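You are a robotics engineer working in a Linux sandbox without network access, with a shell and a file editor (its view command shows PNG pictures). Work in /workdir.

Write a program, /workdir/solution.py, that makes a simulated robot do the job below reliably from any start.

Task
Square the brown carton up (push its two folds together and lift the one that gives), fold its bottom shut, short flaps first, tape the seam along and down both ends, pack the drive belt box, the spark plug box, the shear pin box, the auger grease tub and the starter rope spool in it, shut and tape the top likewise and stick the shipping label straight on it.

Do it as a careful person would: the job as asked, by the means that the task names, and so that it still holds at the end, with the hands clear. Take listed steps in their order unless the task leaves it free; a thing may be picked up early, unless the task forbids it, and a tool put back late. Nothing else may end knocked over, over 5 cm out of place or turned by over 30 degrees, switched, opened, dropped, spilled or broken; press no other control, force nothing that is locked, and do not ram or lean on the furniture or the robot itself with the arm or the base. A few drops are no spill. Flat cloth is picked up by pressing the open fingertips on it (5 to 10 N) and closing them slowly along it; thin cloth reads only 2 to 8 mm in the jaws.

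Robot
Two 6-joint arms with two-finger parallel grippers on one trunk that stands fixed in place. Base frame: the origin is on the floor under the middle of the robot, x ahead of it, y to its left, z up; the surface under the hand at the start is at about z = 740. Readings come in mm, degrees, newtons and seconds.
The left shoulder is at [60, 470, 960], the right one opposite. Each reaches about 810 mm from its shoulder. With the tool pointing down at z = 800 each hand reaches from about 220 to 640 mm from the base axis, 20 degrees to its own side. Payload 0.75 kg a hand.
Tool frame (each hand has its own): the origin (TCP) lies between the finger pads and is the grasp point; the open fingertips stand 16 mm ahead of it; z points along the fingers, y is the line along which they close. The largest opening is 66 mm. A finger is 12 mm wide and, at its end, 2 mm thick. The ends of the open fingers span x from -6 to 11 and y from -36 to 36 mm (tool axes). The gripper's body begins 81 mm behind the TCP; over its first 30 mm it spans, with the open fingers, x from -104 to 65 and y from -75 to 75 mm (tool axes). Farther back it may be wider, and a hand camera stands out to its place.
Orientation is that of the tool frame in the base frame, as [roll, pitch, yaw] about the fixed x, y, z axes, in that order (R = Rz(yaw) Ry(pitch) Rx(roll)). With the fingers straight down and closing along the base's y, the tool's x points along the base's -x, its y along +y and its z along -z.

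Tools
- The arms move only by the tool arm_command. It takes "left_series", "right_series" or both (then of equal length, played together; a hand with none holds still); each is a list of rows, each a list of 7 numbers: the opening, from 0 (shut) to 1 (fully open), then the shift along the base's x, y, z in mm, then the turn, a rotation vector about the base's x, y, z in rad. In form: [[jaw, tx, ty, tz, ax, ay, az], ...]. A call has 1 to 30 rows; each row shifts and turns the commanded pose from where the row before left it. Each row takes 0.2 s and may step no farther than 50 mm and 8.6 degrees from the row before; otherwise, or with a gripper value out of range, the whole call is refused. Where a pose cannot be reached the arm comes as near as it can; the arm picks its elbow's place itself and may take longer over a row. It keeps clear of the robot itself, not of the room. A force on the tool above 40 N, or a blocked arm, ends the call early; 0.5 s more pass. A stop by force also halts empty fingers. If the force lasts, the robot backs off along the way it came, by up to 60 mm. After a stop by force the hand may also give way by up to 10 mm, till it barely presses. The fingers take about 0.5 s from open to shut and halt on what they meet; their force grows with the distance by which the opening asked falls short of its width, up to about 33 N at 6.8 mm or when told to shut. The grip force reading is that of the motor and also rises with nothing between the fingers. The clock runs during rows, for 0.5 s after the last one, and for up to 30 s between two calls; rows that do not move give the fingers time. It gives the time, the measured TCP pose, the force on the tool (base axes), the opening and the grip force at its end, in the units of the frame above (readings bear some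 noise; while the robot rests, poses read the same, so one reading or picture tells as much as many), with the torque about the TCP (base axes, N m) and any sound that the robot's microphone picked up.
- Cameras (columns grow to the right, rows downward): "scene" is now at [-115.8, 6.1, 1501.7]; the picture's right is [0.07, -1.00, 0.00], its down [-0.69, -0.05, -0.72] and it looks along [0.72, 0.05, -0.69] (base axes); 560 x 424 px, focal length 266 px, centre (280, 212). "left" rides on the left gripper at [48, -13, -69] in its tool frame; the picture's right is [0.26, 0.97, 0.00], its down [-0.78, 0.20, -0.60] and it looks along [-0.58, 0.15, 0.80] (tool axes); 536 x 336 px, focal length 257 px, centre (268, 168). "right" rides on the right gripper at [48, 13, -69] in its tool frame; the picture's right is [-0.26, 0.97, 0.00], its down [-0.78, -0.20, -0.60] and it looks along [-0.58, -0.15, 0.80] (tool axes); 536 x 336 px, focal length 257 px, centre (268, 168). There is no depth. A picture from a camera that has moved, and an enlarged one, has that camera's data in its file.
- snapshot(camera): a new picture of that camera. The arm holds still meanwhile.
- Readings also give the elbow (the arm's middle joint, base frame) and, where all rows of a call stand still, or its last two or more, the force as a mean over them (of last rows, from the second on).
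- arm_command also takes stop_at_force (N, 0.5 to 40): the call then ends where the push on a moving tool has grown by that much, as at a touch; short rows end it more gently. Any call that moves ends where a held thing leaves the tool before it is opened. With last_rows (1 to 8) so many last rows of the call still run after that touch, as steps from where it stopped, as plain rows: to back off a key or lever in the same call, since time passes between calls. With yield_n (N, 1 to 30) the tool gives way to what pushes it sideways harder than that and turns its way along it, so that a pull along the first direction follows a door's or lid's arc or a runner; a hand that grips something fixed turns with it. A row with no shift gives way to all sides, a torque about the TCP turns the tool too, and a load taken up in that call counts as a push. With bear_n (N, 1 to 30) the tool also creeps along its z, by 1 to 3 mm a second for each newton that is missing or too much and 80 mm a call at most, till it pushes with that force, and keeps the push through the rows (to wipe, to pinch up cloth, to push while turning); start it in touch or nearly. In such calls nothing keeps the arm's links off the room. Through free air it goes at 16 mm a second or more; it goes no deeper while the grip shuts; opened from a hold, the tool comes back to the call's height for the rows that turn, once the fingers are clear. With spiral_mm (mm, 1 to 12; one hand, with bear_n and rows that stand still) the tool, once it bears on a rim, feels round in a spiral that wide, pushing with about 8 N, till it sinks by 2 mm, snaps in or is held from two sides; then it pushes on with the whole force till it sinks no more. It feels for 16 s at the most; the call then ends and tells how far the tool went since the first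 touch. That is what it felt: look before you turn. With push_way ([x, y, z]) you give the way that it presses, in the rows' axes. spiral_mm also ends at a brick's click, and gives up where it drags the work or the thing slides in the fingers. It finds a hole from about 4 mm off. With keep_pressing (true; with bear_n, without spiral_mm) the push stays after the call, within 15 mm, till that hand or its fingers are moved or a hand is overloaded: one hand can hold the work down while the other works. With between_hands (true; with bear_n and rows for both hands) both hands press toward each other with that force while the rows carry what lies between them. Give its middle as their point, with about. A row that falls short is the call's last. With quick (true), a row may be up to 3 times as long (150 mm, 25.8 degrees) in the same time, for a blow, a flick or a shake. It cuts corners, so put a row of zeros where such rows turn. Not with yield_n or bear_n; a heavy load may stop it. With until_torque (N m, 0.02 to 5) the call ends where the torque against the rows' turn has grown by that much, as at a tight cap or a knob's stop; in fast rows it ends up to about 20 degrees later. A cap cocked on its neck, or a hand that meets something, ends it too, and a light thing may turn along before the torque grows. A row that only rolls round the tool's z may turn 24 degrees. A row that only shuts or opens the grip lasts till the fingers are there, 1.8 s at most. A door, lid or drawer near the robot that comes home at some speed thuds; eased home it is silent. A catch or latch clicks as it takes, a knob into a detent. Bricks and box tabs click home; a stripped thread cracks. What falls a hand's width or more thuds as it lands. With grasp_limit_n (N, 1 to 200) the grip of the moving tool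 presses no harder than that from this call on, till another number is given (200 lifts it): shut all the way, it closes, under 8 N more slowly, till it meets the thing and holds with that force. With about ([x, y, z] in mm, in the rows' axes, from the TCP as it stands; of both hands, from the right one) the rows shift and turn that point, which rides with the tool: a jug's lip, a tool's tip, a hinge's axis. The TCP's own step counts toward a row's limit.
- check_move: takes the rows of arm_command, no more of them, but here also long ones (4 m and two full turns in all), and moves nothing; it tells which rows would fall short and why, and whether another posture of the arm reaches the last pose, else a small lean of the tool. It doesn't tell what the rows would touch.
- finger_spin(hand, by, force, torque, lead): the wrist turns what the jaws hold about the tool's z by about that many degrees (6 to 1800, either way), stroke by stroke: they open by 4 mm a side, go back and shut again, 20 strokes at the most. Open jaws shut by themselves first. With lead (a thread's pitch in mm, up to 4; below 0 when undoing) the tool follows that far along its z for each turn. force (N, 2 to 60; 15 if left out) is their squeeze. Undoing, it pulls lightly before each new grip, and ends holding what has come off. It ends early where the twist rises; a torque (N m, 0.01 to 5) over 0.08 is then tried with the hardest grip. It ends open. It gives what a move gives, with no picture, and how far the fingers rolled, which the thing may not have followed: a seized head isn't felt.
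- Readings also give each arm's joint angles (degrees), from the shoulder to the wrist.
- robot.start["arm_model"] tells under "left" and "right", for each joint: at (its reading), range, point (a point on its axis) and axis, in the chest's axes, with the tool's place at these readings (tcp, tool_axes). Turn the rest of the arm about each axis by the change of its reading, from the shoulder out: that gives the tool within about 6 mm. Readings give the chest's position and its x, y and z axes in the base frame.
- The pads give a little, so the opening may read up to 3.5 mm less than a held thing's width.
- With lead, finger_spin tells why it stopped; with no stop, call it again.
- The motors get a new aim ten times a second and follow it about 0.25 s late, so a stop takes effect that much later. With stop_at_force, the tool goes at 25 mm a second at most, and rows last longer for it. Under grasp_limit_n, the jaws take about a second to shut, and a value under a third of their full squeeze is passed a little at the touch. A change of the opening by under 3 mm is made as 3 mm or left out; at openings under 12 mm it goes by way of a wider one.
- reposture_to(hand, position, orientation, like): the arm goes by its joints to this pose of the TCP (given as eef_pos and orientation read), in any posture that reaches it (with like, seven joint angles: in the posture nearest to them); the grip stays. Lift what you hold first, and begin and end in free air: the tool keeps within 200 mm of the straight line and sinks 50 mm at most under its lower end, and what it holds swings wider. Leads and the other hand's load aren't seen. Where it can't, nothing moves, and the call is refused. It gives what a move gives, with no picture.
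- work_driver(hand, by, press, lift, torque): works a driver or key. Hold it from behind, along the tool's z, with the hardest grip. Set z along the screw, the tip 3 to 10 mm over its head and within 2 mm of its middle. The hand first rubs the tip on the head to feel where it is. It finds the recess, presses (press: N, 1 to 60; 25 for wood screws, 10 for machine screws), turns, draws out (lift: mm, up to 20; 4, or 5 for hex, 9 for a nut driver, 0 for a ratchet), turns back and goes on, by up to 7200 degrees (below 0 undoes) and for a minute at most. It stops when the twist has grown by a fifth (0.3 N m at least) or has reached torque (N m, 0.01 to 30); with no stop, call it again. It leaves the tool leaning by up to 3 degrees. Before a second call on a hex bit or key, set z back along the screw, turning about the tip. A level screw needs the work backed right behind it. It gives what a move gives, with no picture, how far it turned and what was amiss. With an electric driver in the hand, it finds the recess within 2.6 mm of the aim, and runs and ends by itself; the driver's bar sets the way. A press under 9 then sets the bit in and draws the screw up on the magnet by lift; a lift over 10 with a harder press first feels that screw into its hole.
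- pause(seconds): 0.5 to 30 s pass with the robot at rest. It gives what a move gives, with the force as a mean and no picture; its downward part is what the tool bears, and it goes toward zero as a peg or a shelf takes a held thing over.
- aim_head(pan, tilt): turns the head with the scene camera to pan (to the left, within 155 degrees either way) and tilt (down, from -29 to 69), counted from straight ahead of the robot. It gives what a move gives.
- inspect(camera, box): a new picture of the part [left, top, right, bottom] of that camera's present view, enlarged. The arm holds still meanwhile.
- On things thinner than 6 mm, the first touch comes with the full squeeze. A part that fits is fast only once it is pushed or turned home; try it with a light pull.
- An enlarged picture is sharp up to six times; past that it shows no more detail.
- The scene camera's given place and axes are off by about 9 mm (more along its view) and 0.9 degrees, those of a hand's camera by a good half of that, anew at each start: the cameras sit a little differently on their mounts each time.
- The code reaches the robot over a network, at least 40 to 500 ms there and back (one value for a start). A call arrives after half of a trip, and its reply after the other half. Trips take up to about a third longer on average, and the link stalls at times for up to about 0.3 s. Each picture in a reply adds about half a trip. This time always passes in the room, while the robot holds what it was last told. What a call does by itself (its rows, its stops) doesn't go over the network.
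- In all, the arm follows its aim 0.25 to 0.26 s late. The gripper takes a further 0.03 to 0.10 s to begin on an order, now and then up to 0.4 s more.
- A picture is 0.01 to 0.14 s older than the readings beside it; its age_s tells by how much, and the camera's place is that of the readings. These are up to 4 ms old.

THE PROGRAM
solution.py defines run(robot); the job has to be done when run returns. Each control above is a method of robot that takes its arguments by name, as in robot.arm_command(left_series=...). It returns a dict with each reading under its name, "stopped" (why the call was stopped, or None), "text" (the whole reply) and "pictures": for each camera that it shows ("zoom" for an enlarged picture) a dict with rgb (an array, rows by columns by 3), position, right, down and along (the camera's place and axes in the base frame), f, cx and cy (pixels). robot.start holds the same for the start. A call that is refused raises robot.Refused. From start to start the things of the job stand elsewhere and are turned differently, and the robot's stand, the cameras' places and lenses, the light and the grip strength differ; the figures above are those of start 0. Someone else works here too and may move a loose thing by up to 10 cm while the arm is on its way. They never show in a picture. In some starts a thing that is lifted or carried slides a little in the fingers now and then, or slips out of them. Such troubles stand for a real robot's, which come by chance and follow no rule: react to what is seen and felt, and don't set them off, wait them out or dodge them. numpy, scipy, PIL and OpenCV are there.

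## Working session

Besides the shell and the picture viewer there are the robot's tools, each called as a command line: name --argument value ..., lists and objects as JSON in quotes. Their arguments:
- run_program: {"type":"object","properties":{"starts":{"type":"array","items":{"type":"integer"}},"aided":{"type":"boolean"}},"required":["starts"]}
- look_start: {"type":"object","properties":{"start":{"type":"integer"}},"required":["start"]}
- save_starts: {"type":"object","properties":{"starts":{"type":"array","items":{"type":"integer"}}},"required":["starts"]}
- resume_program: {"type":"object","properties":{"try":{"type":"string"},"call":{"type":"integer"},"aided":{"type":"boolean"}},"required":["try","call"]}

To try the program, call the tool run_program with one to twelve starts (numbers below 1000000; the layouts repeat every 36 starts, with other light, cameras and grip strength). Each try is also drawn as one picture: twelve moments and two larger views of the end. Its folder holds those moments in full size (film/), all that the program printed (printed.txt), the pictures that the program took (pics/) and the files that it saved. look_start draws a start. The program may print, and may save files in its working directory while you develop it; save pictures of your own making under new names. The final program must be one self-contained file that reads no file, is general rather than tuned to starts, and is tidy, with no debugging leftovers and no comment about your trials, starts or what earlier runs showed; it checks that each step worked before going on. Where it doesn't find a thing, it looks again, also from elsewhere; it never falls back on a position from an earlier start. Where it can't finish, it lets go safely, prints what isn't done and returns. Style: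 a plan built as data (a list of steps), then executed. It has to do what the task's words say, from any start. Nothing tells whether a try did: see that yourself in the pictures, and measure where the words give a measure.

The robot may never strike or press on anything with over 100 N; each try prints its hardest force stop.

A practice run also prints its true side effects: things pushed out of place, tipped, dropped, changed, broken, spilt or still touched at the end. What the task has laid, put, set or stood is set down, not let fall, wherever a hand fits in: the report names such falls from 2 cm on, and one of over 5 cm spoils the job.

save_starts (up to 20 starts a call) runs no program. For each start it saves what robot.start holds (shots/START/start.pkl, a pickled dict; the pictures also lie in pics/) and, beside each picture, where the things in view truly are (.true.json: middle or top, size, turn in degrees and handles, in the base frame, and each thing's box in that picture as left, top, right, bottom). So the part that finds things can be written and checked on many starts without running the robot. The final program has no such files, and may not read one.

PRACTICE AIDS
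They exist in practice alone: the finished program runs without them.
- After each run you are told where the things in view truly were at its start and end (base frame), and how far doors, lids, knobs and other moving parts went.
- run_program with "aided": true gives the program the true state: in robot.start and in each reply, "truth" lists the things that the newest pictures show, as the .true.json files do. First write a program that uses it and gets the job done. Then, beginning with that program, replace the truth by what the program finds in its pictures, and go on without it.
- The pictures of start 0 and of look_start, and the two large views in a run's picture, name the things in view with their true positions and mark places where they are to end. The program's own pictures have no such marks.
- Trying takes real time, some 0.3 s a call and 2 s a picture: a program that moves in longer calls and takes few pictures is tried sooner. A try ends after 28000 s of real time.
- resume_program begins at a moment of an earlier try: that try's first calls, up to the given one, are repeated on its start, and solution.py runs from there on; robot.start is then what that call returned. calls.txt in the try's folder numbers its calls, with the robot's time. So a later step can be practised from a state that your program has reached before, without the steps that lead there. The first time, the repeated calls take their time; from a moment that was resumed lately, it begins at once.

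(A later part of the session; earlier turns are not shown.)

```bash
cd /workdir; cat src/kin.py src/rig.py src/dev.py
```

```text
import numpy as np
from scipy.spatial.transform import Rotation

# ---------------------------------------------------------------- geometry

X, Y, Z = np.eye(3)
HANDS = ('left', 'right')
TABLE = 740.0
TIP = 16.0


def vec(*v):
    return np.array(v, float)


def unit(v):
    v = np.asarray(v, float)
    return v / np.linalg.norm(v)


def turn(axis, degrees):
    return Rotation.from_rotvec(unit(axis) * np.radians(degrees)).as_matrix()


def rotvec(R):
    return Rotation.from_matrix(R).as_rotvec()


def from_rotvec(v):
    return Rotation.from_rotvec(v).as_matrix()


def heading(degrees):
    return vec(np.cos(np.radians(degrees)), np.sin(np.radians(degrees)), 0)


def azimuth(v):
    return float(np.degrees(np.arctan2(v[1], v[0])))


def wrap(a, period=360.0):
    return (a + period / 2) % period - period / 2


def axes(z, y):
    """Tool orientation with the fingers along z, closing (as nearly as can be) along y."""
    z = unit(z)
    y = unit(np.asarray(y, float) - z * (np.asarray(y, float) @ z))
    return np.column_stack([np.cross(y, z), y, z])


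class Pose:
    """A rigid placement: position p (mm) and orientation R."""

    def __init__(self, p, R=np.eye(3)):
        self.p, self.R = np.array(p, float), np.array(R, float)

    def __matmul__(self, other):
        if isinstance(other, Pose):
            return Pose(self.p + self.R @ other.p, self.R @ other.R)
        return self.p + np.asarray(other, float) @ self.R.T

    def inv(self):
        return Pose(-self.R.T @ self.p, self.R.T)

    def shifted(self, d):
        return Pose(self.p + d, self.R)

    def turned(self, axis, degrees, about):
        Q = turn(axis, degrees)
        return Pose(about + Q @ (self.p - about), Q @ self.R)

    def toward(self, other, t):
        return Pose(self.p + t * (other.p - self.p), from_rotvec(t * rotvec(other.R @ self.R.T)) @ self.R)

    def gap(self, other):
        return np.linalg.norm(other.p - self.p), np.degrees(np.linalg.norm(rotvec(other.R @ self.R.T)))


def tip_pose(point, R):
    """Tool pose that puts the middle of the fingertips at a point."""
    return Pose(np.asarray(point, float) - TIP * R[:, 2], R)


# ---------------------------------------------------------------- arm kinematics

SHOULDER = {'left': vec(60, 470, 960), 'right': vec(60, -470, 960)}
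MIRROR = {'left': vec(-1, 1, 1, -1, 1, -1), 'right': np.ones(6)}
UPPER, UPPER_LEAN, FORE, HAND = 305.85, 11.227, 300.0, 199.7
JOINT_LOW = vec(-175, -104, 2, -175, -105, -175)
JOINT_HIGH = vec(175, 70, 178, 175, 126, 175)
WRIST_TO_TOOL = np.array([[0, 0, 1.0], [0, 1, 0], [-1, 0, 0]])


def about_axis(i, degrees):
    c, s = np.cos(np.radians(degrees)), np.sin(np.radians(degrees))
    j, k = (i + 1) % 3, (i + 2) % 3
    R = np.eye(3)
    R[j, j], R[j, k], R[k, j], R[k, k] = c, -s, s, c
    return R


def forward(hand, joints):
    """Tool pose, elbow and wrist for six joint angles."""
    q = np.asarray(joints, float) * MIRROR[hand]
    waist = about_axis(2, q[0])
    elbow = SHOULDER[hand] + waist @ about_axis(1, q[1] + UPPER_LEAN) @ Z * UPPER
    fore = waist @ about_axis(1, q[1] + q[2] - 90)
    wrist = elbow + fore[:, 0] * FORE
    R = fore @ about_axis(0, q[3]) @ about_axis(1, q[4]) @ about_axis(0, q[5]) @ WRIST_TO_TOOL
    return Pose(wrist + HAND * R[:, 2], R), elbow, wrist


def postures(hand, pose):
    """The elbow-up joint solutions (wrist as it is, wrist flipped), limits not applied."""
    w = pose.p - HAND * pose.R[:, 2] - SHOULDER[hand]
    d = np.linalg.norm(w)
    if not 60 < d < UPPER + FORE:
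        return []
    q0 = azimuth(w)
    rise = np.degrees(np.arcsin(w[2] / d))
    q1 = 90 - rise - np.degrees(np.arccos((UPPER ** 2 + d * d - FORE ** 2) / (2 * UPPER * d))) - UPPER_LEAN
    q2 = 180 - np.degrees(np.arccos((UPPER ** 2 + FORE ** 2 - d * d) / (2 * UPPER * FORE))) + UPPER_LEAN
    M = (about_axis(2, q0) @ about_axis(1, q1 + q2 - 90)).T @ pose.R @ WRIST_TO_TOOL.T
    q4 = np.degrees(np.arccos(np.clip(M[0, 0], -1, 1)))
    q3 = np.degrees(np.arctan2(M[1, 0], -M[2, 0]))
    q5 = np.degrees(np.arctan2(M[0, 1], M[0, 2]))
    return [vec(q0, q1, q2, q3, q4, q5) * MIRROR[hand],
            vec(q0, q1, q2, wrap(q3 + 180), -q4, wrap(q5 + 180)) * MIRROR[hand]]


def slack(q):
    """Degrees left to the nearest joint limit, or to the outstretched elbow."""
    return float(min((q - JOINT_LOW).min(), (JOINT_HIGH - q).min(), q[2] - UPPER_LEAN - 8))


def follow(hand, q, poses):
    """Joint angles along a dense list of poses, continuing from q; None where a pose is out of reach."""
    out = []
    for pose in poses:
        options = [q + wrap(s - q) for s in postures(hand, pose)]
        if not options:
            return None
        q = min(options, key=lambda s: np.abs(s - q).sum())
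        out.append(q)
    return np.array(out)


def jacobian(hand, q):
    """TCP shift (mm) and turn (rad) for each degree of each joint, as columns."""
    here = forward(hand, q)[0]
    moved = [forward(hand, q + 0.01 * e)[0] for e in np.eye(6)]
    return np.array([np.r_[m.p - here.p, rotvec(m.R @ here.R.T)] / 0.01 for m in moved]).T


# ---------------------------------------------------------------- moving the arms

FRICTION = vec(0.17, 0.93, 0.38, 0.2, 0.22, 0.15)
COMPLIANCE = vec(0.3, 0.25, 0.22, 0.5, 0.3, 2.0)
OPENING = 66.0


class Stuck(Exception):
    """A step cannot be done or did not work."""


def give(hand, q, force):
    """Degrees by which each joint has to be told to go beyond its place for the tool to push with a force."""
    return COMPLIANCE * np.degrees(force @ jacobian(hand, q)[:3]) / 1000 if np.any(force) else np.zeros(6)


def subdivide(starts, paths, step, turn_step):
    """Poses for each hand, a row apart, that pass the hands' waypoints together."""
    dense = {h: [] for h in paths}
    here = dict(starts)
    for i in range(max(len(p) for p in paths.values())):
        goals = {h: p[min(i, len(p) - 1)] for h, p in paths.items()}
        gaps = [here[h].gap(goals[h]) for h in paths]
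        n = max(1, int(np.ceil(max(max(d / step, a / turn_step) for d, a in gaps) - 1e-6)))
        for h in paths:
            dense[h] += [here[h].toward(goals[h], (k + 1) / n) for k in range(n)]
        here = goals
    return dense


def ease(hand, q, poses):
    """Degrees to spare along poses, from joint limits and the straight wrist; negative if they cannot be followed."""
    dense = subdivide({hand: poses[0]}, {hand: poses}, 40, 10)[hand]
    path = follow(hand, q, dense)
    if path is None:
        return -180.0
    return min(min(slack(s), s[4] * np.sign(path[0][4]) - 8) for s in path)


class Rig:
    """The two arms. Goals are true poses; the joints' friction is made up for in the rows."""

    def __init__(self, robot):
        self.robot = robot
        self.reply = dict(robot.start)
        self.aim = {h: self.read(h) for h in HANDS}
        self.lag = {h: np.zeros(6) for h in HANDS}
        self.strain = {h: np.zeros(6) for h in HANDS}
        self.jaw = {h: 1.0 for h in HANDS}
        self.pressing = {h: False for h in HANDS}
        self.load = {h: 0.0 for h in HANDS}

    def call(self, name, **arguments):
        self.reply.update({'stopped': None, 'pictures': {}, **getattr(self.robot, name)(**arguments)})
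        return self.reply

    def read(self, hand):
        angles = self.reply[hand + '_orientation']
        return Pose(self.reply[hand + '_eef_pos'], Rotation.from_euler('xyz', angles, degrees=True).as_matrix())

    def joints(self, hand):
        return np.delete(self.reply[hand + '_joint angles'], 2)

    def force(self, hand):
        return vec(*self.reply[hand + '_contact_force'])

    def width(self, hand):
        return self.reply[hand + '_width']

    def to_reading(self, hand, pose, q):
        return pose

    def from_reading(self, hand, pose, q):
        return pose

    def pose(self, hand):
        return self.from_reading(hand, self.read(hand), self.joints(hand))

    def goal(self, hand):
        """Where the hand is told to be: beyond what it touches while it presses."""
        return self.from_reading(hand, self.aim[hand], self.joints(hand)) if self.pressing[hand] else self.pose(hand)

    def rows(self, hand, poses, push):
        """Rows through true poses that build up a push on the way; with each, the state that it leaves."""
        start = self.aim[hand] if self.pressing[hand] else self.read(hand)
        q = follow(hand, self.joints(hand), [start])
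        q = self.joints(hand) if q is None else q[0]
        lag, strain = self.lag[hand], self.strain[hand]
        before = forward(hand, q + strain + lag)[0]
        out = []
        for i, pose in enumerate(poses):
            aim = self.to_reading(hand, pose, q)
            path = follow(hand, q, [aim])
            if path is None or slack(path[0]) < -4:
                raise Stuck(f'the {hand} hand cannot reach {np.round(pose.p)}')
            was = q + strain
            q = path[0]
            strain = strain + (give(hand, q, push + self.load[hand] * Z) - strain) / max(1, min(3, len(poses)) - i)
            lag = np.clip(lag + 6 * (q + strain - was), -FRICTION, FRICTION)
            after = forward(hand, q + strain + lag)[0]
            shift, spin = after.p - before.p, rotvec(after.R @ before.R.T)
            share = min(1.0, 49.5 / max(np.linalg.norm(shift), 1e-9), 0.149 / max(np.linalg.norm(spin), 1e-9))
            before = before.toward(after, share)
            out.append(([float(v) for v in (self.jaw[hand], *(share * shift), *(share * spin))], aim, lag, strain))
        return out

    def move(self, paths, step=30.0, turn_step=6.5, push=None, jaws=None, rest=0, **options):
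        """Moves the hands along straight lines through waypoints; push gives the force (N) of each hand that is in touch."""
        paths = {h: p if isinstance(p, list) else [p] for h, p in paths.items()}
        push = push or {}
        for h, width in (jaws or {}).items():
            self.jaw[h] = float(np.clip(width / OPENING, 0, 1))
        for h in (*push, *(jaws or {})):
            paths.setdefault(h, [self.goal(h)])
        dense = subdivide({h: self.goal(h) for h in paths}, paths, step, turn_step)
        plans = {h: self.rows(h, dense[h] + dense[h][-1:] * rest, push.get(h, np.zeros(3))) for h in paths}
        count = len(next(iter(plans.values())))
        for i in range(0, count, 30):
            self.call('arm_command', **{h + '_series': [r[0] for r in plans[h][i:i + 30]] for h in paths}, **options)
            for h in paths:
                _, self.aim[h], self.lag[h], self.strain[h] = plans[h][min(i + 30, count) - 1]
                self.pressing[h] = h in push
            if self.reply['stopped']:
                for h in HANDS:
                    self.pressing[h], self.lag[h], self.strain[h] = False, np.zeros(6), np.zeros(6)
                break
        return self.reply['stopped']

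    def shift(self, shifts, **options):
        return self.move({h: self.goal(h).shifted(d) for h, d in shifts.items()}, **options)

    def settle(self, goals, within=2.5, tries=2):
        """Corrects free hands until they read within some millimetres of their goals."""
        for _ in range(tries):
            off = {h: g for h, g in goals.items() if self.pose(h).gap(g)[0] > within or self.pose(h).gap(g)[1] > 2}
            if not off:
                break
            self.move(off)

    def posture_for(self, hand, poses, either_way=True):
        """Picks the way round (the jaws are alike) and the wrist posture that suit a whole path; gives (poses, joints)."""
        now, best = self.joints(hand), None
        for way in (poses, [p.turned(p.R[:, 2], 180, p.p) for p in poses])[:1 + either_way]:
            for q in postures(hand, way[0]):
                spare = ease(hand, q, way)
                cost = -min(spare, 25) + 0.04 * np.abs(q - now)[3:].sum() + 8 * (q[4] < 0) + 1000 * (spare < 0)
                if best is None or cost < best[0]:
                    best = cost, way, q
        if best is None or best[0] > 500:
            raise Stuck(f'the {hand} hand has no posture for {np.round(poses[0].p)}')
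        return best[1:]

    def fly(self, targets, jaws=None):
        """Takes free hands to (pose, joints) by their joints."""
        paths = {}
        for h, (pose, q) in targets.items():
            now = self.joints(h)
            if q[4] * now[4] < 0 or min(abs(q[4]), abs(now[4])) < 8:
                aim = self.to_reading(h, pose, q)
                self.call('reposture_to', hand=h, position=[float(v) for v in aim.p],
                          orientation=[float(v) for v in Rotation.from_matrix(aim.R).as_euler('xyz', degrees=True)],
                          like=[float(v) for v in np.insert(q, 2, 0)])
                self.pressing[h], self.lag[h] = False, FRICTION * np.sign(q - now)
                paths[h] = [pose] * 12
            else:
                between = [now + (q - now) * (k + 1) / 12 for k in range(11)]
                paths[h] = [self.from_reading(h, forward(h, s)[0], s) for s in between] + [pose]
        for h in paths:
            paths[h] = paths[h] if paths[h][0] is not paths[h][-1] or len(paths) > 1 else paths[h][:1]
        return self.move(paths, step=38, turn_step=7.5, jaws=jaws)

import pickle, time
np.set_printoptions(precision=1, suppress=True, linewidth=200)
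def log(*a):
    with open('log.txt', 'a') as f: print(*a, file=f)
def short(name):
    return ''.join(w[0] for w in name.split()[2:]).upper()
def pproj(p, X):
    d = np.array(X, float) - p['position']; z = d @ p['along']
    return p['cx'] + p['f'] * (d @ p['right']) / z, p['cy'] + p['f'] * (d @ p['down']) / z
class Dev(Rig):
    def __init__(s, robot):
        super().__init__(robot); s.n = 0; s.T = {}; s.tag = 'start'; s.hist = []; s.shown = None
        s.jaw = {h: min(1.0, s.width(h) / 66) if s.reply[h + '_finger_force'] < 3 else 0.0 for h in HANDS}
        s.states = {}; s.keep = {}
        if 'STATES' in globals() and 'MOCK' not in globals():
            import base64, zlib
            S = pickle.loads(zlib.decompress(base64.b64decode(STATES)))
            s.states = {t: v for t, v in S.items() if t <= s.reply['clock'] + 0.05}
            if s.states:
                t = max(s.states); log('state of', t); v = pickle.loads(s.states[t])
                s.aim = {h: Pose(*a) for h, a in v.pop('aim').items()}; s.__dict__.update(v)
        s.note()
    def call(s, name, **kw):
        r = super().call(name, **kw); s.n += 1
        for t in r.get('truth', []): s.T[t['name']] = t
        s.hist.append((s.n, name, s.tag, {k: v for k, v in r.items() if k != 'pictures'}))
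        if 'short' in r['text']: log('   TEXT', [l for l in r['text'].split('\n') if 'short' in l][0][:200])
        return r
    def move(s, paths, **kw):
        r = super().move(paths, **kw)
        s.hist[-1][3]['cmd'] = {h: (follow(h, s.joints(h), [s.aim[h]])[0], s.lag[h], s.strain[h]) for h in HANDS if s.pressing[h]}
        s.note(list(paths) + [h for h in HANDS if h not in paths and (h in (kw.get('jaws') or {}) or h in (kw.get('push') or {}))]); return r
    def note(s, hs=()):
        for t in s.reply.get('truth', []): s.T[t['name']] = t
        pickle.dump(s.hist, open('hist.pkl', 'wb'))
        s.states[s.reply['clock']] = pickle.dumps(dict(aim={h: (a.p, a.R) for h, a in s.aim.items()}, **{k: getattr(s, k) for k in ('lag', 'strain', 'jaw', 'pressing', 'load', 'T', 'keep')}))
        pickle.dump(s.states, open('states.pkl', 'wb'))
        o = f"#{s.n} t{s.reply['clock']:.0f} {s.tag}"
        for h in hs:
            m = s.read(h); c = s.aim[h]; I = lambda v: ' '.join('%d' % round(x) for x in v)
            o += f" |{h[0]} {I(m.p)} e {I(m.p - c.p)} F {I(s.force(h))} w{s.width(h):.0f}"
        if s.reply.get('stopped'): o += ' STOP ' + str(s.reply['stopped'])[:90]
        tr = s.reply.get('truth', [])
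        w = ' '.join(f"{short(t['name'])}={t['now']:.0f}" for t in sorted(tr, key=lambda t: t['name']) if 'now' in t and 'carton' in t['name'] and abs(t['now']) > 2.2 and short(t['name']) != 'BW')
        for t in tr:
            if t['name'] in ('brown carton', 'red tape gun'): w += f" {t['name'].split()[-1][:3]} {' '.join('%d' % v for v in t['centre'])} y{t['yaw']:.0f} t{t['tilt']}"
        if w != s.shown: o += ' || ' + w
        s.shown = w
        for l in s.reply['text'].split('\n'):
            if 'sound' in l.lower() or 'heard' in l.lower(): o += ' ' + l
        log(o)
    def wait(s, t):
        s.call('pause', seconds=t); s.note()
    def zoom(s, X, w, cam='scene'):
        if cam == 'scene':
            if not hasattr(s, 'sc'): s.sc = s.robot.start.get('pictures', {}).get('scene') or s.call('snapshot', camera=cam)['pictures'][cam]
            p = s.sc
        else: p = s.call('snapshot', camera=cam)['pictures'][cam]
        u, v = pproj(p, X); H, W = p['rgb'].shape[:2]
        u = np.clip(u, w, W - w); v = np.clip(v, w * H / W, H - w * H / W)
        s.call('inspect', camera=cam, box=[int(u - w), int(v - w * H / W), int(u + w), int(v + w * H / W)])
    def snap(s, cam):
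        s.call('snapshot', camera=cam)
    def start(s, jaws=None, either_way=True, **paths):
        """choose postures for whole paths, fly to their first poses, give the paths"""
        plan = {h: s.posture_for(h, p, either_way) for h, p in paths.items()}
        log('   posture', {h: (q.round().astype(int).tolist(), round(ease(h, q, p))) for h, (p, q) in plan.items()})
        s.fly({h: (p[0], q) for h, (p, q) in plan.items()}, jaws)
        s.settle({h: p[0] for h, (p, q) in plan.items()}, tries=1)
        return {h: p for h, (p, q) in plan.items()}
    def carton(s, flat=False):
        """frame: x = bottom to top, y = to the left wall, z = front to back; origin on the front wall's outer face"""
        V = {t['name'][13:]: t for t in s.reply['truth'] if t['name'].startswith('brown carton')}
        n = next(-vec(*V[k]['axis']) for k in ('left wall', 'back wall', 'right wall') if k in V)
        if flat: n[2] = 0
        k, sg = next((k, sg) for k, sg in (('front bottom flap', 1), ('front top flap', -1), ('back bottom flap', -1), ('back top flap', 1)) if k in V)
        u = sg * vec(*V[k]['axis']); n = unit(n); u = unit(u - n * (u @ n)); R = np.column_stack([n, u, np.cross(n, u)])
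        if '' in V: return Pose(vec(*V['']['centre']) - 1.6 * R[:, 2], R)
        return Pose(vec(*V['inside']['top']) - R @ vec(-45, 0, 77.6), R)
    def angle(s):
        V = {t['name'][13:]: t for t in s.reply['truth'] if t['name'].startswith('brown carton')}
        return V['left wall']['now'] if 'left wall' in V else V['right wall']['now'] if 'right wall' in V else 180 - V['back wall']['now']
def finger_pose(point, R, side, width=66):
    return Pose(np.asarray(point, float) - TIP * R[:, 2] - side * (width / 2 + 1) * R[:, 1], R)
def cosd(a): return np.cos(np.radians(a))
def sind(a): return np.sin(np.radians(a))
CAMS = {'left': Pose([48, -13, -69], np.column_stack([unit([0.26, 0.97, 0]), unit([-0.78, 0.20, -0.60]), unit([-0.58, 0.15, 0.80])])),
        'right': Pose([48, 13, -69], np.column_stack([unit([-0.26, 0.97, 0]), unit([-0.78, -0.20, -0.60]), unit([-0.58, -0.15, 0.80])]))}
def view_poses(hand, target, normal, ok=lambda P: True, n=6000, dist=(150, 260), floor=850):
    rng = np.random.default_rng(0); out = []
    c = CAMS[hand]; ray = unit(c.R @ vec(0, -0.35, 1))
    for _ in range(n):
        d = unit(normal + 0.7 * rng.normal(size=3)); r = rng.uniform(*dist)
        if d @ normal < 0.35: continue
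        R = Rotation.align_vectors([-d], [ray])[0].as_matrix(); R = turn(d, rng.uniform(0, 360)) @ R
        P = Pose(target + r * d - R @ c.p, R)
        pts = P @ np.array([[0, 33, 16], [0, -33, 16], [-104, 75, -95], [-104, -75, -95], [65, 75, -95], [65, -75, -95], [0, 0, -200]], float)
        if pts[:, 2].min() < floor or not ok(pts): continue
        s = max([min(slack(q), abs(q[4]) - 10) for q in postures(hand, P)], default=-1)
        if s > 6: out.append((d @ normal, P))
    return [P for _, P in sorted(out, key=lambda t: -t[0])]
```

```bash
cd /workdir; for f in e10 e11 e14 e15 e17 e18 e20; do echo "#### $f"; cat src/$f.py; done
```

```text
#### e10
def square(b):
    C = b.carton(True); n, u = C.R[:, 0], C.R[:, 1]
    P = lambda f, s, z: C @ vec(f, s, z)
    RL = lambda a: axes(-u * sind(a) - Z * cosd(a), u)
    RR = lambda a: axes(u * sind(a) - Z * cosd(a), u)
    hook = lambda p, a, w=66: Pose(p - RR(a) @ vec(0, -w / 2, TIP), RR(a))
    b.tag = 'above'
    b.start(jaws={'left': 0, 'right': 66}, either_way=False, left=[tip_pose(P(0, 126, 40), RL(25))], right=[hook(P(0, -276, 40), 20)])
    b.tag = 'down'
    b.move({'left': tip_pose(P(0, 126, 0), RL(25)), 'right': hook(P(0, -276, 0), 20)}, step=12)
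    b.move({}, push={'left': -4 * Z, 'right': -4 * Z}, rest=2)
    b.move({'right': b.pose('right').shifted(7.5 * Z)}, rest=2)
    b.tag = 'in'
    b.move({'left': b.pose('left').shifted(-14 * u), 'right': b.pose('right').shifted(16 * u)}, step=6, push={'left': -3 * Z - 8 * u, 'right': 8 * u})
    A = b.pose('left') @ vec(0, 0, TIP); D = b.pose('right') @ vec(0, -33, TIP)
    slide = lambda t: -0.7 * 150 * (1 - cosd(min(t, 86))) * u
    at = lambda t: D + 150 * (u * (1 - cosd(t)) + Z * (sind(t) - sind(2))) + slide(t)
    def toward(t):
        return unit(u * (220 + 150 * cosd(t)) - Z * 150 * sind(t))
    lean = lambda t: np.interp(t, [20, 90], [20, 25])
    b.tag = 'lift'
    for t, F in ((6, 12), (12, 12), (22, 10), (35, 7), (50, 5), (68, 5), (86, 5)):
        b.tag = f't{t}'
        b.move({'left': tip_pose(A + slide(t) + Z * (t > 20) * 2, RL(np.interp(t, [30, 75], [25, 36]))), 'right': hook(at(t), lean(t))}, step=8,
               push={'left': -F * (toward(t) @ u) * u, 'right': F * toward(t)})
    b.zoom(P(0, -100, 60), 100)
    b.tag = 'bear'
    b.move({}, push={'right': 4 * u - 14 * Z}, rest=2)
    b.tag = 'left out'
    b.move({'left': b.pose('left').shifted(70 * u + 30 * Z)})
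    b.move({'left': b.pose('left').shifted(90 * u + 120 * Z)})
    for t in (95, 105, 120, 135):
        b.tag = f't{t}'
        b.move({'right': hook(at(t), 25)}, step=8, push={'right': 4 * u * (t < 110) - 14 * Z})
    b.zoom(P(0, -100, 60), 100)
    b.tag = 'back'
    b.move({'right': [hook(at(t), 25) for t in (120, 105, 90, 75)]}, step=12, push={'right': 0 * Z})
    b.move({'right': b.pose('right').shifted(-20 * u + 50 * Z)})
    b.zoom(P(0, -100, 60), 100)
def run(robot):
    b = Dev(robot); b.wait(0.5)
    square(b)
#### e11
def centre(b):
    C = b.carton(); t = b.angle()
    return Pose(C @ vec(0, -75 * cosd(t), 3.2 + 75 * sind(t)), C.R)
WORK = vec(350, -30, 0); SEAM = 145
def tumble(b):
    C = centre(b); n, u = C.R[:, 0], C.R[:, 1]
    if 'MOCK' in globals(): C = Pose(vec(377, -44, 818), C.R)
    t = 82
    H = C @ vec(-50.5, -75 * cosd(t), 75 * sind(t) + 1.6)
    d = n * cosd(35) + u * sind(35)
    G = tip_pose(H - 56 * n, axes(d, Z))
    hold = C.inv() @ G
    bent = G.turned(u, 10, H); bent = bent.turned(u, 10, bent.p)
    near = bent.shifted(-18 * Z * 0); far = near.shifted(-45 * near.R[:, 2])
    up = Pose(WORK + (740 + 126.5) * Z, turn(Z, SEAM + 90) @ turn(Y, 90))
    def mid(tilt, yaw, z, k):
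        return Pose(vec(*(C.p + k * (up.p - C.p))[:2], 740 + z), turn(Z, yaw * wrap(SEAM + 90 - azimuth(n))) @ turn(u, tilt) @ C.R)
    keys = [mid(20, 0, 125, 0), mid(45, 0.1, 170, 0), mid(70, 0.45, 185, 0.4), mid(90, 1, 170, 1), up]
    b.tag = 'above'
    P = b.start(jaws={'right': 56}, right=[far.shifted(40 * Z), far, near] + [k @ hold for k in keys])['right']
    b.tag = 'in'
    b.move({'right': P[1]}); b.settle({'right': P[1]})
    b.move({'right': P[2]}, step=15)
    b.tag = 'pinch'
    b.move({}, jaws={'right': 0}, rest=3)
    b.tag = 'carry'
    b.move({'right': P[3:7]}, step=20)
    b.move({'right': P[7]}, step=10, push={'right': -3 * Z})
    b.tag = 'out'
    b.move({}, jaws={'right': 40}, rest=3)
    b.move({'right': P[7].shifted(-50 * P[7].R[:, 2])})
def rim(b):
    """x along the seam toward near-left, z up, origin in the middle of the rim"""
    if 'MOCK' in globals(): return Pose(WORK + 917 * Z, turn(Z, SEAM))
    V = {t['name'][13:]: t for t in b.reply['truth'] if t['name'].startswith('brown carton')}
    V = {**{k[13:]: t for k, t in b.T.items() if k.startswith('brown carton')}, **V}
    C = centre(b)
    az = SEAM + wrap(azimuth(C.R[:, 1]) - SEAM, 180)
    return Pose(C.p + 50.5 * Z, turn(Z, az))
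def flap_pose(W, out, half, drop, a, r, lean, along=0, side=0, close=None):
    """fingertip on the outer face of a flap whose wall faces `out`, bent in by a"""
    o = W.R @ out; t = np.cross(Z, o)
    H = W.p + o * half - drop * Z + along * t
    p = H + r * (Z * cosd(a) - o * sind(a)) + 3 * (o * cosd(a) + Z * sind(a))
    return tip_pose(p, turn(o, side) @ axes(-o * sind(lean) - Z * cosd(lean), o if close is None else close))
def shorts(b):
    W = rim(b); log('rim', W.p, azimuth(W.R[:, 0]))
    out = {'left': X, 'right': -X}
    keys = [(-22, 95, 15), (-22, 64, 15), (0, 60, 15), (30, 58, 15), (60, 58, 15), (90, 52, 15), (100, 45, 15), (60, 55, 22), (15, 105, 22)]
    b.tag = 'short above'
    P = b.start(jaws={'left': 0, 'right': 0}, **{h: [flap_pose(W, out[h], 111.6, 4, *k, side=(h == 'right') * np.interp(k[0], [30, 90], [20, 5])) for k in keys] for h in HANDS})
    for i in range(1, len(keys)):
        b.tag = f'short {keys[i]}'
        b.move({h: P[h][i] for h in HANDS}, step=12)
        if i in (6, 8): b.zoom(W.p, 110)
def longs(b):
    W = rim(b); log('rim', W.p, azimuth(W.R[:, 0]))
    out = {'left': -Y, 'right': Y}
    keys = [(-25, 95, 45), (-15, 60, 45), (0, 58, 45), (15, 58, 45), (30, 58, 45), (45, 55, 45), (60, 52, 45), (75, 50, 42), (88, 50, 42)]
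    b.tag = 'long above'
    b.move({h: b.pose(h).shifted(60 * Z + 50 * Y * (1 if h == 'left' else -1)) for h in HANDS})
    P = b.start(jaws={'left': 0, 'right': 0}, **{h: [flap_pose(W, out[h], 76.6, 0, *k, side=-20 if h == 'left' else 20) for k in keys] for h in HANDS})
    for i in range(1, len(keys)):
        b.tag = f'long {keys[i]}'
        if b.move({h: P[h][i] for h in HANDS}, step=12): break
        if i in (4, 6, 8): b.zoom(W.p, 110)
def run(robot):
    b = Dev(robot); b.wait(0.5)
    tumble(b); shorts(b); longs(b)
#### e14
def face_pose(W, out, half, drop, a, r, lean, along=0, side=0, face=1):
    """closed fingertips, closing along the hinge, camera inward, on the outer (1) or inner (-1) face of a flap"""
    o = W.R @ out; t = np.cross(Z, o)
    H = W.p + o * half - drop * Z + along * t
    p = H + r * (Z * cosd(a) - o * sind(a)) + face * 6 * (o * cosd(a) + Z * sind(a))
    return tip_pose(p, turn(o, side) @ axes(-o * sind(lean) - Z * cosd(lean), t))
def spread(b):
    W = rim(b); log('rim', W.p, azimuth(W.R[:, 0]))
    out = {'left': -Y, 'right': Y}
    keys = [(10, 105, 25), (16, 62, 25), (-10, 60, 25), (-40, 60, 25), (-65, 60, 25), (-90, 58, 25), (-60, 60, 25), (-30, 110, 25)]
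    b.tag = 'spread above'
    b.move({h: b.pose(h).shifted(40 * Z + 60 * Y * (1 if h == 'left' else -1)) for h in HANDS})
    P = b.start(jaws={'left': 0, 'right': 0}, either_way=False, **{h: [face_pose(W, out[h], 76.6, 0, *k, side=-15 if h == 'left' else 10, face=-1) for k in keys] for h in HANDS})
    for i in range(1, len(keys)):
        b.tag = f'spread {keys[i]}'
        if b.move({h: P[h][i] for h in HANDS}, step=12): break
        if i in (5, 7): b.zoom(W.p, 110)
def overbend(b):
    W = rim(b); log('rim', W.p, azimuth(W.R[:, 0]))
    out = {'left': X, 'right': -X}
    keys = [(-35, 125, 15), (10, 95, 15), (40, 58, 15), (70, 55, 15), (100, 55, 15), (120, 55, 8), (135, 55, 3), (150, 55, 0), (162, 55, -3), (130, 50, 5), (90, 45, 15), (20, 90, 15)]
    b.tag = 'short above'
    b.move({h: b.pose(h).shifted(90 * Y * (1 if h == 'left' else -1)) for h in HANDS})
    P = b.start(jaws={'left': 0, 'right': 0}, either_way=False, **{h: [face_pose(W, out[h], 111.6, 4, *k, side=(h == 'right') * 12) for k in keys] for h in HANDS})
    for i in range(1, len(keys)):
        b.tag = f'short {keys[i]}'
        b.move({h: P[h][i] for h in HANDS}, step=12)
        if i in (8, 11): b.zoom(W.p, 110)
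def run(robot):
    b = Dev(robot); b.wait(0.5)
    spread(b); overbend(b)
#### e15
def longs2(b):
    W = rim(b); log('rim', W.p, azimuth(W.R[:, 0]))
    out = {'left': -Y, 'right': Y}
    keys = [(-45, 100, 45), (-35, 58, 45), (0, 55, 45), (15, 55, 45), (30, 55, 45), (45, 52, 45), (60, 50, 45), (75, 48, 42), (88, 48, 42), (40, 60, 45), (0, 110, 45)]
    b.tag = 'long above'
    b.move({h: b.pose(h).shifted(30 * Z + 80 * Y * (1 if h == 'left' else -1)) for h in HANDS})
    P = b.start(jaws={'left': 0, 'right': 0}, **{h: [flap_pose(W, out[h], 76.6, 0, *k, side=-20 if h == 'left' else 20) for k in keys] for h in HANDS})
    for i in range(1, len(keys)):
        b.tag = f'long {keys[i]}'
        if b.move({h: P[h][i] for h in HANDS}, step=12): break
        if i in (8, 10): b.zoom(W.p, 110)
def press(b):
    W = rim(b); log('rim', W.p, azimuth(W.R[:, 0]))
    m = W.R[:, 0]; R = axes(-m * sind(30) - Z * cosd(30), W.R[:, 1])
    b.tag = 'press above'
    b.move({'right': b.pose('right').shifted(-170 * Y + 30 * Z)})
    P = b.start(jaws={'left': 66}, left=[tip_pose(W @ vec(35, 0, z), R) for z in (80, 3)])['left']
    b.tag = 'press'
    b.move({'left': P[1]}, step=10, push={'left': -12 * Z}, rest=2)
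    b.zoom(W.p, 110); b.snap('left')
def run(robot):
    b = Dev(robot); b.wait(0.5)
    longs2(b); press(b)
    g = b.T.get('red tape gun'); log(g)
    if g: b.zoom(g['centre'], 60)
#### e17
DROOP = 52; GRIP_A = -55
HELD = Pose([GRIP_A - 146.6, 33.5, -9.4], axes(X * sind(DROOP) - Z * cosd(DROOP), -Y))
def gun_lying(g):
    R = turn(Z, g['yaw']); return Pose(vec(*g['centre']) + R @ vec(141.5, -50.5, 0), R)
def use(W, x, z, phi, y=0):
    """tool pose for the roller centre at (x, y, z) in the rim frame; phi < 0 leans the handle ahead"""
    return W @ Pose([x, y, z], np.column_stack([-Z, -X, Y]) @ turn(Z, -phi)) @ HELD
def inhand(b):
    if 'MOCK' in globals(): return
    g = b.T['red tape gun']; P = b.pose('right').inv()
    log('   gun in tool: centre', P @ vec(*g['centre']), 'handle', P @ vec(*g['handles'][0]), 'tilt', g['tilt'])
def roller(b, W):
    if 'MOCK' in globals(): return ''
    g = b.T['red tape gun']; c, h = vec(*g['centre']), vec(*g['handles'][0]); P = b.pose('right')
    G = P @ HELD.inv()
    return f"   roller read {W.inv() @ G.p} centre err {W.R.T @ (c - G @ vec(-141.5, 50.5, 0))} handle err {W.R.T @ (h - G @ vec(-234.5, 33.1, 0))} q {b.joints('right').round()}"
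def take_gun(b):
    b.tag = 'gun look'
    if 'red tape gun' not in b.T and 'MOCK' not in globals():
        b.start(right=[Pose([330, -440, 980], axes(-Z, Y))], either_way=False); b.snap('right')
    G = gun_lying(b.T.get('red tape gun', dict(centre=[374, -416, 769], yaw=10)))
    P = G @ tip_pose(vec(GRIP_A - 141.5, 33.5, 753 - 769), axes(-Z, -Y))
    q5 = postures('right', P)[0][5]
    off = max(0, abs(q5) - 167) * np.sign(q5)
    P = P.turned(Z, off, P.p); log('q5', q5, off, postures('right', P)[0])
    b.tag = 'gun above'
    b.start(jaws={'right': 50}, either_way=False, right=[P.shifted(70 * Z), P])
    b.move({'right': P}, step=15); b.settle({'right': P}, within=1.5, tries=1)
    b.tag = 'grip'; b.move({}, jaws={'right': 0}, rest=4)
    b.load["right"] = 4.5; b.snap("right")
    arc = [P.shifted(P.R[:, 0] * 190 * (1 - cosd(t)) + Z * 190 * sind(t)) for t in (10, 20, 30, 40)]
    b.tag = 'gun lift'; b.move({'right': arc + [arc[-1].shifted(160 * Z)]}, step=20); inhand(b); b.snap('right')
def tape_a(b, W):
    L = 113.2 + 12
    b.tag = 'gun over'
    b.start(either_way=False, right=[use(W, -L - 50, 50, 0), use(W, -L, -60, 0), use(W, 0, 14, -10)]); inhand(b)
    b.move({'right': use(W, -L - 20, -60, 0)}, step=15); b.settle({'right': use(W, -L - 20, -60, 0)}); log(roller(b, W))
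    m = W.R[:, 0]
    b.tag = 'touch'; b.move({'right': use(W, -L, -60, 0)}, step=5, push={'right': 6 * m}, rest=2); log(roller(b, W))
    b.zoom(W @ vec(-L, 0, 0), 70)
    b.tag = 'up'; b.move({'right': use(W, -L, 0, 0)}, step=6, push={'right': 6 * m}); log(roller(b, W))
    b.tag = 'corner'; b.move({'right': use(W, -L + 4, 15, 0)}, step=4, push={'right': 4 * m}); log(roller(b, W))
    b.tag = 'corner2'; b.move({'right': use(W, -105, 14, 0)}, step=4, push={'right': 2 * m}); log(roller(b, W))
    b.tag = 'along'; b.move({'right': use(W, -20, 13.6, -5)}, step=8, push={'right': -8 * Z + 2 * m}); log(roller(b, W))
    b.zoom(W @ vec(-60, 0, 0), 70); b.snap('left')
def run(robot):
    b = Dev(robot); b.wait(0.5)
    if 'MOCK' in globals(): press(b)
    W = rim(b); log('rim', W.p, azimuth(W.R[:, 0]))
    take_gun(b); tape_a(b, W)
#### e18
def true_gun(b):
    g = b.T['red tape gun']; c, h = vec(*g['centre']), vec(*g['handles'][0]); s0 = -b.pose('right').R[:, 1]
    d = unit(c - h); w = unit(np.cross(d, s0)); t = np.cross(w, d)
    R = np.column_stack([d, t, w]) @ turn(Z, -np.degrees(np.arctan2(17.4, 93)))
    return Pose(c + R @ vec(141.5, -50.5, 0), R)
def refit(b):
    global HELD
    if 'MOCK' not in globals(): HELD = true_gun(b).inv() @ b.pose('right')
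def where(b, W):
    if 'MOCK' in globals(): return
    G = W.inv() @ true_gun(b); H = true_gun(b).inv() @ b.pose('right')
    log('    roller', G.p, 'phi %.0f' % np.degrees(np.arcsin(G.R[0, 0])), 'tilt %.0f' % np.degrees(np.arcsin(G.R[1, 0])), 'droop %.0f' % np.degrees(np.arcsin(H.R[0, 2])), H.p, b.joints('right').round())
def tape(b, W):
    L = 113.2 + 12; m = W.R[:, 0]
    refit(b); b.tag = 'beside'
    b.move({'right': use(W, -L - 20, -60, 0)}, step=15); refit(b); b.settle({'right': use(W, -L - 20, -60, 0)}); where(b, W)
    b.tag = 'touch'; b.move({'right': use(W, -L, -60, 0)}, step=5, push={'right': 6 * m}, rest=2); where(b, W)
    b.tag = 'up'; b.move({'right': use(W, -L, 0, 0)}, step=6, push={'right': 6 * m}); where(b, W)
    b.tag = 'corner'; b.move({'right': use(W, -L + 4, 15, 0)}, step=4, push={'right': 4 * m}); where(b, W)
    b.tag = 'corner2'; b.move({'right': use(W, -105, 14, 0)}, step=4, push={'right': 2 * m}); where(b, W)
    for x in (-80, -50, -15):
        b.tag = f'along {x}'; b.move({'right': use(W, x, 13.6, -5)}, step=8, push={'right': -8 * Z + 2 * m}); where(b, W)
        b.snap('left')
    b.tag = 'left away'
    b.move({'left': [b.pose('left').shifted(10 * Z), b.pose('left').shifted(40 * Z + 40 * m)]}, step=8)
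    R = axes(W.R[:, 1] * sind(50) - Z * cosd(50), m)
    b.move({'left': b.pose('left').shifted(-120 * W.R[:, 1])}, jaws={'left': 0})
    P = b.start(left=[tip_pose(W @ vec(-20, -110, 50), R), tip_pose(W @ vec(-20, -55, 20), R), tip_pose(W @ vec(-20, -55, 4), R)])['left']
    b.tag = 'left hold'; b.move({'left': P[1:]}, step=12, push={'left': -15 * Z}, rest=2)
    b.zoom(W.p, 80); b.snap('left')
    for x, phi in ((20, -12), (50, -20), (80, -32), (108, -42)):
        b.tag = f'along {x}'; b.move({'right': use(W, x, 13.6, phi)}, step=8, push={'right': -8 * Z + 2 * m}); where(b, W)
    b.tag = 'edge'; b.move({'right': [use(W, 120, 12, -45), use(W, L + 2, 2, -45)]}, step=4, push={'right': -1 * Z}); where(b, W)
    b.tag = 'down'; b.move({'right': [use(W, L, -15, -48), use(W, L, -60, -48)]}, step=6, push={'right': -5 * m - 2 * Z}); where(b, W)
    b.zoom(W @ vec(L, 0, 0), 70)
    for phi in (-35, -25, -15):
        b.tag = f'cut {phi}'; b.move({'right': use(W, L, -60, phi)}, step=6, turn_step=3, push={'right': -5 * m - 2 * Z}); where(b, W)
    b.zoom(W @ vec(L, 0, 0), 70)
    b.tag = 'off'; b.move({'right': use(W, L + 30, -65, -15)}, step=6); where(b, W)
    b.zoom(W @ vec(L, 0, 0), 70)
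    b.move({'right': use(W, L + 40, 30, -15)}, step=10); where(b, W)
    b.zoom(W @ vec(L, 0, 0), 70)
    b.move({'left': b.pose('left').shifted(60 * Z)})
    b.start(left=[Pose(W @ vec(-170, -80, 60), axes(-Z + 0.8 * W.R[:, 1], m))]); b.snap('left')
def run(robot):
    b = Dev(robot); b.wait(0.5)
    if 'MOCK' in globals():
        press(b); b.start(either_way=False, right=[use(rim(b), -175, 50, 0), use(rim(b), -125, -60, 0), use(rim(b), 0, 14, -10)])
    W = rim(b); log('rim', W.p, azimuth(W.R[:, 0]))
    tape(b, W)
#### e20
def run(robot):
    b = Dev(robot); b.wait(0.5)
    if 'MOCK' in globals():
        press(b); b.start(either_way=False, right=[use(rim(b), -175, 50, 0), use(rim(b), -125, -60, 0), use(rim(b), 0, 14, -10)])
    W = rim(b); m = W.R[:, 0]; L = 125.2
    b.move({}, push={'left': -20 * Z}, rest=1)
    refit(b); b.tag = 'beside'
    b.move({'right': use(W, -L - 15, -30, 57)}, step=15); refit(b); b.settle({'right': use(W, -L - 15, -30, 57)}); where(b, W)
    b.tag = 'touch'; b.move({'right': use(W, -L, -30, 57)}, step=5, push={'right': 11 * m}, rest=2); where(b, W)
    b.tag = 'up'; b.move({'right': use(W, -L, 8, 57)}, step=4, push={'right': 11 * m}); where(b, W)
    b.tag = 'corner'; b.move({'right': [use(W, -L + 3, 16, 50), use(W, -108, 18, 36)]}, step=4, push={'right': 1 * m}); where(b, W)
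    for x, phi in ((-100, 32), (-60, 22), (-30, 15)):
        b.tag = f'along {x}'; b.move({'right': use(W, x, 13.6, phi)}, step=6, push={'right': -9 * Z + 2 * m}); where(b, W)
    b.snap('left')
    b.tag = 'left away'
    b.move({'left': [b.pose('left').shifted(10 * Z), b.pose('left').shifted(40 * Z + 40 * m)]}, step=8)
    R = axes(W.R[:, 1] * sind(50) - Z * cosd(50), m)
    b.move({'left': b.pose('left').shifted(-120 * W.R[:, 1])}, jaws={'left': 0})
    P = b.start(left=[tip_pose(W @ vec(-20, -110, 50), R), tip_pose(W @ vec(-20, -55, 20), R), tip_pose(W @ vec(-20, -55, 4), R)])['left']
    b.tag = 'left hold'; b.move({'left': P[1:]}, step=12, push={'left': -15 * Z}, rest=2)
    for x, phi in ((20, -5), (60, -20), (105, -34)):
        b.tag = f'along {x}'; b.move({'right': use(W, x, 13.6, phi)}, step=6, push={'right': -9 * Z + 2 * m}); where(b, W)
    b.tag = 'edge'; b.move({'right': [use(W, 120, 13, -38), use(W, L + 4, 2, -40)]}, step=4, push={'right': -1 * Z}); where(b, W)
    b.move({'left': b.pose('left').shifted(25 * Z)})
    b.tag = 'nudge'; b.move({'right': [use(W, L + 4, -12, -42), use(W, L - 70, -12, -44)]}, step=6); W = rim(b); m = W.R[:, 0]; where(b, W)
    b.move({'left': b.pose('left').shifted(-25 * Z - 15 * m)}, step=8, push={'left': -22 * Z}, rest=1)
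    for z in (-12, -28, -42):
        b.tag = f'down {z}'; b.move({'right': use(W, L, z, -58)}, step=4, push={'right': -13 * m}, rest=1); where(b, W)
    b.tag = 'off'; b.move({'right': use(W, L + 25, -45, -50)}, step=6); where(b, W)
    for x, z, phi in ((L + 30, -40, -25), (L + 30, 0, -15), (L + 30, 50, -10), (L - 10, 100, -10)):
        b.tag = f'away {x} {z}'; b.move({'right': use(W, x, z, phi)}, step=10); where(b, W)
    b.move({'right': use(W, L - 100, 100, -10, y=150)}, step=20)
    b.zoom(W @ vec(L, 0, -20), 46)
```

```bash
cd /workdir; cat mock.py; cat runs/062*/log.txt | cut -c1-260 | tail -30
```

```text
"""kinematic dry run: python3 mock.py START ; prints slack / clearances for each tag"""
import sys,pickle,os,runpy,traceback
import numpy as np
from scipy.spatial import cKDTree
from scipy.spatial.transform import Rotation
from lay import layout
exec(open('/workdir/src/kin.py').read())
def box(x,y,z,d=10):
    g=[np.linspace(a,b,max(2,int((b-a)/d)+1)) for a,b in (x,y,z)]
    return np.stack(np.meshgrid(*g),-1).reshape(-1,3)
def cyl(r,z0,z1): return np.array([[r*np.cos(a),r*np.sin(a),z] for a in np.arange(0,6.28,.4) for z in np.arange(z0,z1,12)])
BODY=np.r_[box((-28,28),(-75,75),(-111,-81)),box((-104,-28),(-22,22),(-111,-83)),box((36,65),(-22,22),(-105,-62)),cyl(36,-235,-111)]
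def cloud(h,q,w):
    P,e,wr=forward(h,q)
    f=[[sx*(6+.42*min(d,60)),sy*(w/2+t*(2+.445*min(d,70))),16-d] for d in range(15,97,10) for sx in(-1,1) for sy in(-1,1) for t in (0,1)]
    a=unit(wr-e); R=axes(a,Z+.01)
    return np.r_[P@np.array(f),P@BODY,Pose(e,R)@cyl(28,0,290)]
class Robot:
    class Refused(Exception): pass
    def __init__(s,k):
        s.start=pickle.load(open(f'/workdir/shots/{k}/start.pkl','rb')); s.T=list(layout(k).values()); s.start['truth']=s.T
        s.q={h:np.delete(s.start[h+'_joint angles'],2) for h in HANDS}; s.w={h:66 for h in HANDS}; s.t=0; s.stat={}; s.dev=None
        s.start.update(s.reply(),pictures=s.start['pictures'])
    def reply(s,**k):
        r=dict(clock=s.t,text='',stopped=None,truth=s.T,pictures={})
        for h in HANDS:
            P=forward(h,s.q[h])[0]
            r.update({h+'_eef_pos':list(P.p),h+'_orientation':list(Rotation.from_matrix(P.R).as_euler('xyz',degrees=True)),h+'_joint angles':list(np.insert(s.q[h],2,0)),h+'_contact_force':[0,0,0],h+'_moment':[0,0,0],h+'_width':s.w[h],h+'_finger_force':0})
        r.update(k); return r
    def check(s,hs):
        f=sys._getframe()
        while f and not hasattr(f.f_locals.get('s',None),'tag'): f=f.f_back
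        tag=f.f_locals['s'].tag if f else '?'
        C={h:cloud(h,s.q[h],s.w[h]) for h in HANDS}; st=s.stat.setdefault(tag,{})
        def low(k,v): st[k]=min(st.get(k,1e9),v)
        low('mutual',cKDTree(C['left']).query(C['right'])[0].min())
        for h in hs:
            c=C[h]; low(h[0]+'.slack',slack(s.q[h])); low(h[0]+'.q4',abs(s.q[h][4])); low(h[0]+'.table',c[32:,2].min()-740+30*0)
            low(h[0]+'.stand',np.hypot(np.maximum(c[:,0]-193,0),np.maximum(c[:,2]-833,0)).min())
    def arm_command(s,**k):
        hs=[h for h in HANDS if h+'_series' in k]; n=len(k[hs[0]+'_series']); assert 0<n<=30
        for i in range(n):
            for h in hs:
                r=k[h+'_series'][i]; P=forward(h,s.q[h])[0]; assert np.linalg.norm(r[1:4])<=50 and np.linalg.norm(r[4:])<=.1501
                q=follow(h,s.q[h],[Pose(P.p+r[1:4],from_rotvec(r[4:])@P.R)]); s.w[h]=66*r[0]
                if q is not None: s.q[h]=q[0]
            s.check(hs); s.t+=.2
        s.t+=.8; return s.reply()
    def reposture_to(s,hand,position,orientation,like):
        s.q[hand]=follow(hand,np.delete(like,2),[Pose(position,Rotation.from_euler('xyz',orientation,degrees=True).as_matrix())])[0]; s.t+=3; return s.reply()
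    def pause(s,seconds): s.t+=seconds; return s.reply()
    def snapshot(s,camera): return s.reply(pictures={camera:s.start['pictures'][camera]})
    def inspect(s,camera,box): return s.reply(pictures={'zoom':s.start['pictures'][camera]})
    def aim_head(s,**k): return s.reply()
if __name__=='__main__':
    r=Robot(int(sys.argv[1])); os.makedirs('/tmp/mock',exist_ok=True); os.chdir('/tmp/mock'); open('log.txt','w').close()
    g=runpy.run_path('/workdir/solution.py'); g['run'].__globals__['COMPLIANCE'][:]=0; g['run'].__globals__['FRICTION'][:]=0; g['run'].__globals__['MOCK']=True
    try: g['run'](r)
    except Exception: print(''.join(traceback.format_exc().splitlines(True)[-12:]))
    lim={'mutual':40,'slack':15,'q4':22,'table':15,'stand':25}
    for t,st in r.stat.items():
        bad={k:round(v) for k,v in st.items() if v<lim[k.split('.')[-1]]}
        if bad: print(t,bad)
    print('time',round(r.t),'tags',len(r.stat))
#5 t193 touch |r 580 -229 957 e -2 5 -6 F 13 -3 -4 w22 || BBF=87 FBF=90 LBF=90 LW=89 RBF=90 RW=89 car 376 6 866 y143 t90 gun 546 -216 914 y144 t92 heard: rip
    roller [-126.1    0.8  -44.9] phi 54 tilt 1 droop 51 [-195.3   36.3   -9.5] [  7.  49.  54.  64.  88. -36.]
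#6 t196 up |r 580 -225 993 e -2 8 -8 F 4 -3 -7 w23 || BBF=87 FBF=90 LBF=90 LW=89 RBF=90 RW=89 car 376 6 866 y143 t90 gun 546 -214 948 y145 t92 heard: rip, rip
    roller [-126.5    0.3  -16. ] phi 52 tilt 1 droop 51 [-196.    36.2  -10.1] [  7.  48.  50.  64.  91. -31.]
#7 t201 corner |r 542 -200 1070 e 6 0 -3 F 10 1 -1 w22 || BBF=87 FBF=90 LBF=90 LW=89 RBF=90 RW=89 car 376 7 866 y143 t90 gun 523 -198 1014 y145 t90
    roller [-122.5   -0.6    5.1] phi 32 tilt 1 droop 51 [-197.6   34.7   -9.4] [ 14.  29.  60.  49.  80. -31.]
#8 t203 along -100 |r 531 -194 1058 e 9 -6 -20 F 12 -1 -1 w23 || BBF=87 FBF=90 LBF=90 LW=89 RBF=90 RW=89 car 376 7 866 y143 t90 gun 515 -197 1000 y149 t88 heard: rip
    roller [-126.3    7.1  -21.1] phi 26 tilt 3 droop 51 [-198.5   34.9   -8.9] [ 16.  26.  65.  45.  77. -33.]
#9 t206 along -60 |r 481 -156 1080 e 13 -8 -18 F 13 0 -1 w27 || BBF=87 FBF=90 LBF=90 LW=89 RBF=90 RW=89 car 376 7 866 y143 t90 gun 483 -173 1021 y-169 t85
    roller [-125.9   15.1  -28.7] phi 7 tilt 5 droop 48 [-199.8   31.5   -8. ] [ 26.  16.  74.  34.  67. -30.]
#10 t208 along -30 |r 445 -128 1091 e 19 -11 -19 F 13 -2 -4 w29 || BBF=88 FBF=90 LBF=90 LW=89 RBF=90 RW=89 car 375 6 866 y143 t90 gun 457 -154 1033 y-98 t79
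    roller [-122.8   22.1  -27.1] phi -5 tilt 7 droop 45 [-202.5   30.4   -8. ] [ 34.  10.  78.  23.  62. -24.]
#12 t211 left away |l 255 0 990 e -2 1 10 F 2 -6 -1 w66 || BBF=50 FBF=53 LBF=88 LW=91 RBF=88 RW=91 car 353 34 873 y141 t90 gun 437 -145 1034 y-129 t78
#13 t212 left away |l 326 95 993 e -1 -1 2 F 3 -5 1 w0 || BBF=50 FBF=53 LBF=87 LW=90 RBF=87 RW=90 car 358 95 866 y141 t90 gun 428 -133 1028 y168 t87
   posture {'left': ([35, 44, 51, 50, 88, 85], 24)}
#14 t218 left away |l 419 31 972 e 2 1 -4 F -8 5 -1 w0 || BBF=50 FBF=53 LBF=87 LW=90 RBF=87 RW=90 car 358 95 867 y141 t90 gun 427 -133 1029 y167 t87
#15 t218 left away |l 418 30 971 e 0 0 -6 F 10 -6 0 w0
#16 t221 left hold |l 380 -10 918 e -5 5 -13 F 2 -2 8 w0 || BBF=50 FBF=90 LBF=90 LW=92 RBF=90 RW=92 car 356 84 866 y136 t90 gun 427 -133 1030 y167 t87
#17 t226 along 20 |r 345 -50 1117 e 12 -3 -12 F 2 -10 -6 w26 || BBF=46 FBF=90 LBF=90 LW=92 RBF=90 RW=92 car 357 85 866 y136 t90 gun 366 -92 1061 y-64 t75
    roller [-50.1  27.6  -4.2] phi -19 tilt 7 droop 46 [-210.    30.4  -13.5] [ 60.   7.  77. -11.  62.   4.]
#18 t230 along 60 |r 256 15 1112 e -3 7 -15 F -1 -7 -7 w23 || BBF=47 FBF=90 LBF=90 LW=92 RBF=90 RW=92 car 358 86 866 y136 t90 gun 267 -35 1051 y-82 t75 heard: snap
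    roller [ 76.   55.4 -10.9] phi -14 tilt 14 droop 40 [-216.4   28.6  -15.5] [ 79.  15.  70. -32.  71.  21.]
#19 t233 along 105 |r 180 70 1097 e -6 7 -16 F 1 -8 -7 w22 || BBF=47 FBF=90 LBF=90 LW=92 RBF=90 RW=92 car 358 86 866 y136 t90 gun 206 13 1045 y-61 t77
    roller [115.1  48.2 -16.8] phi -29 tilt 12 droop 42 [-218.6   28.7  -15.7] [ 92.  30.  51. -46.  86.  23.]
#20 t237 edge |r 150 93 1094 e -2 4 2 F 1 -5 -4 w22 || BBF=47 FBF=90 LBF=90 LW=92 RBF=90 RW=92 car 358 86 866 y136 t90 gun 180 33 1046 y-56 t79
    roller [133.7  44.7 -13.3] phi -34 tilt 11 droop 41 [-219.5   28.9  -15.2] [ 97.  39.  40. -52.  92.  22.]
#21 t238 edge |l 377 -10 934 e -1 1 -8 F 0 1 -1 w0 || BBF=47 FBF=75 LBF=88 LW=92 RBF=89 RW=92 car 358 85 866 y135 t90 gun 180 33 1046 y-56 t78
#22 t241 nudge |r 199 56 1067 e -3 5 -4 F -2 8 -3 w22 || BBF=47 FBF=72 LBF=88 LW=92 RBF=89 RW=92 car 359 84 866 y135 t90 gun 227 -8 1025 y-61 t77
    roller [-22.3 114.1 -28.4] phi -40 tilt 11 droop 36 [-219.5   29.8  -13.6] [ 92.  28.  64. -55.  81.  28.]
#23 t243 nudge |l 384 -20 917 e -5 1 5 F -7 5 24 w0 || BBF=47 FBF=90 LBF=90 LW=92 RBF=90 RW=92 car 360 85 866 y135 t90 gun 228 -8 1025 y-61 t77
```

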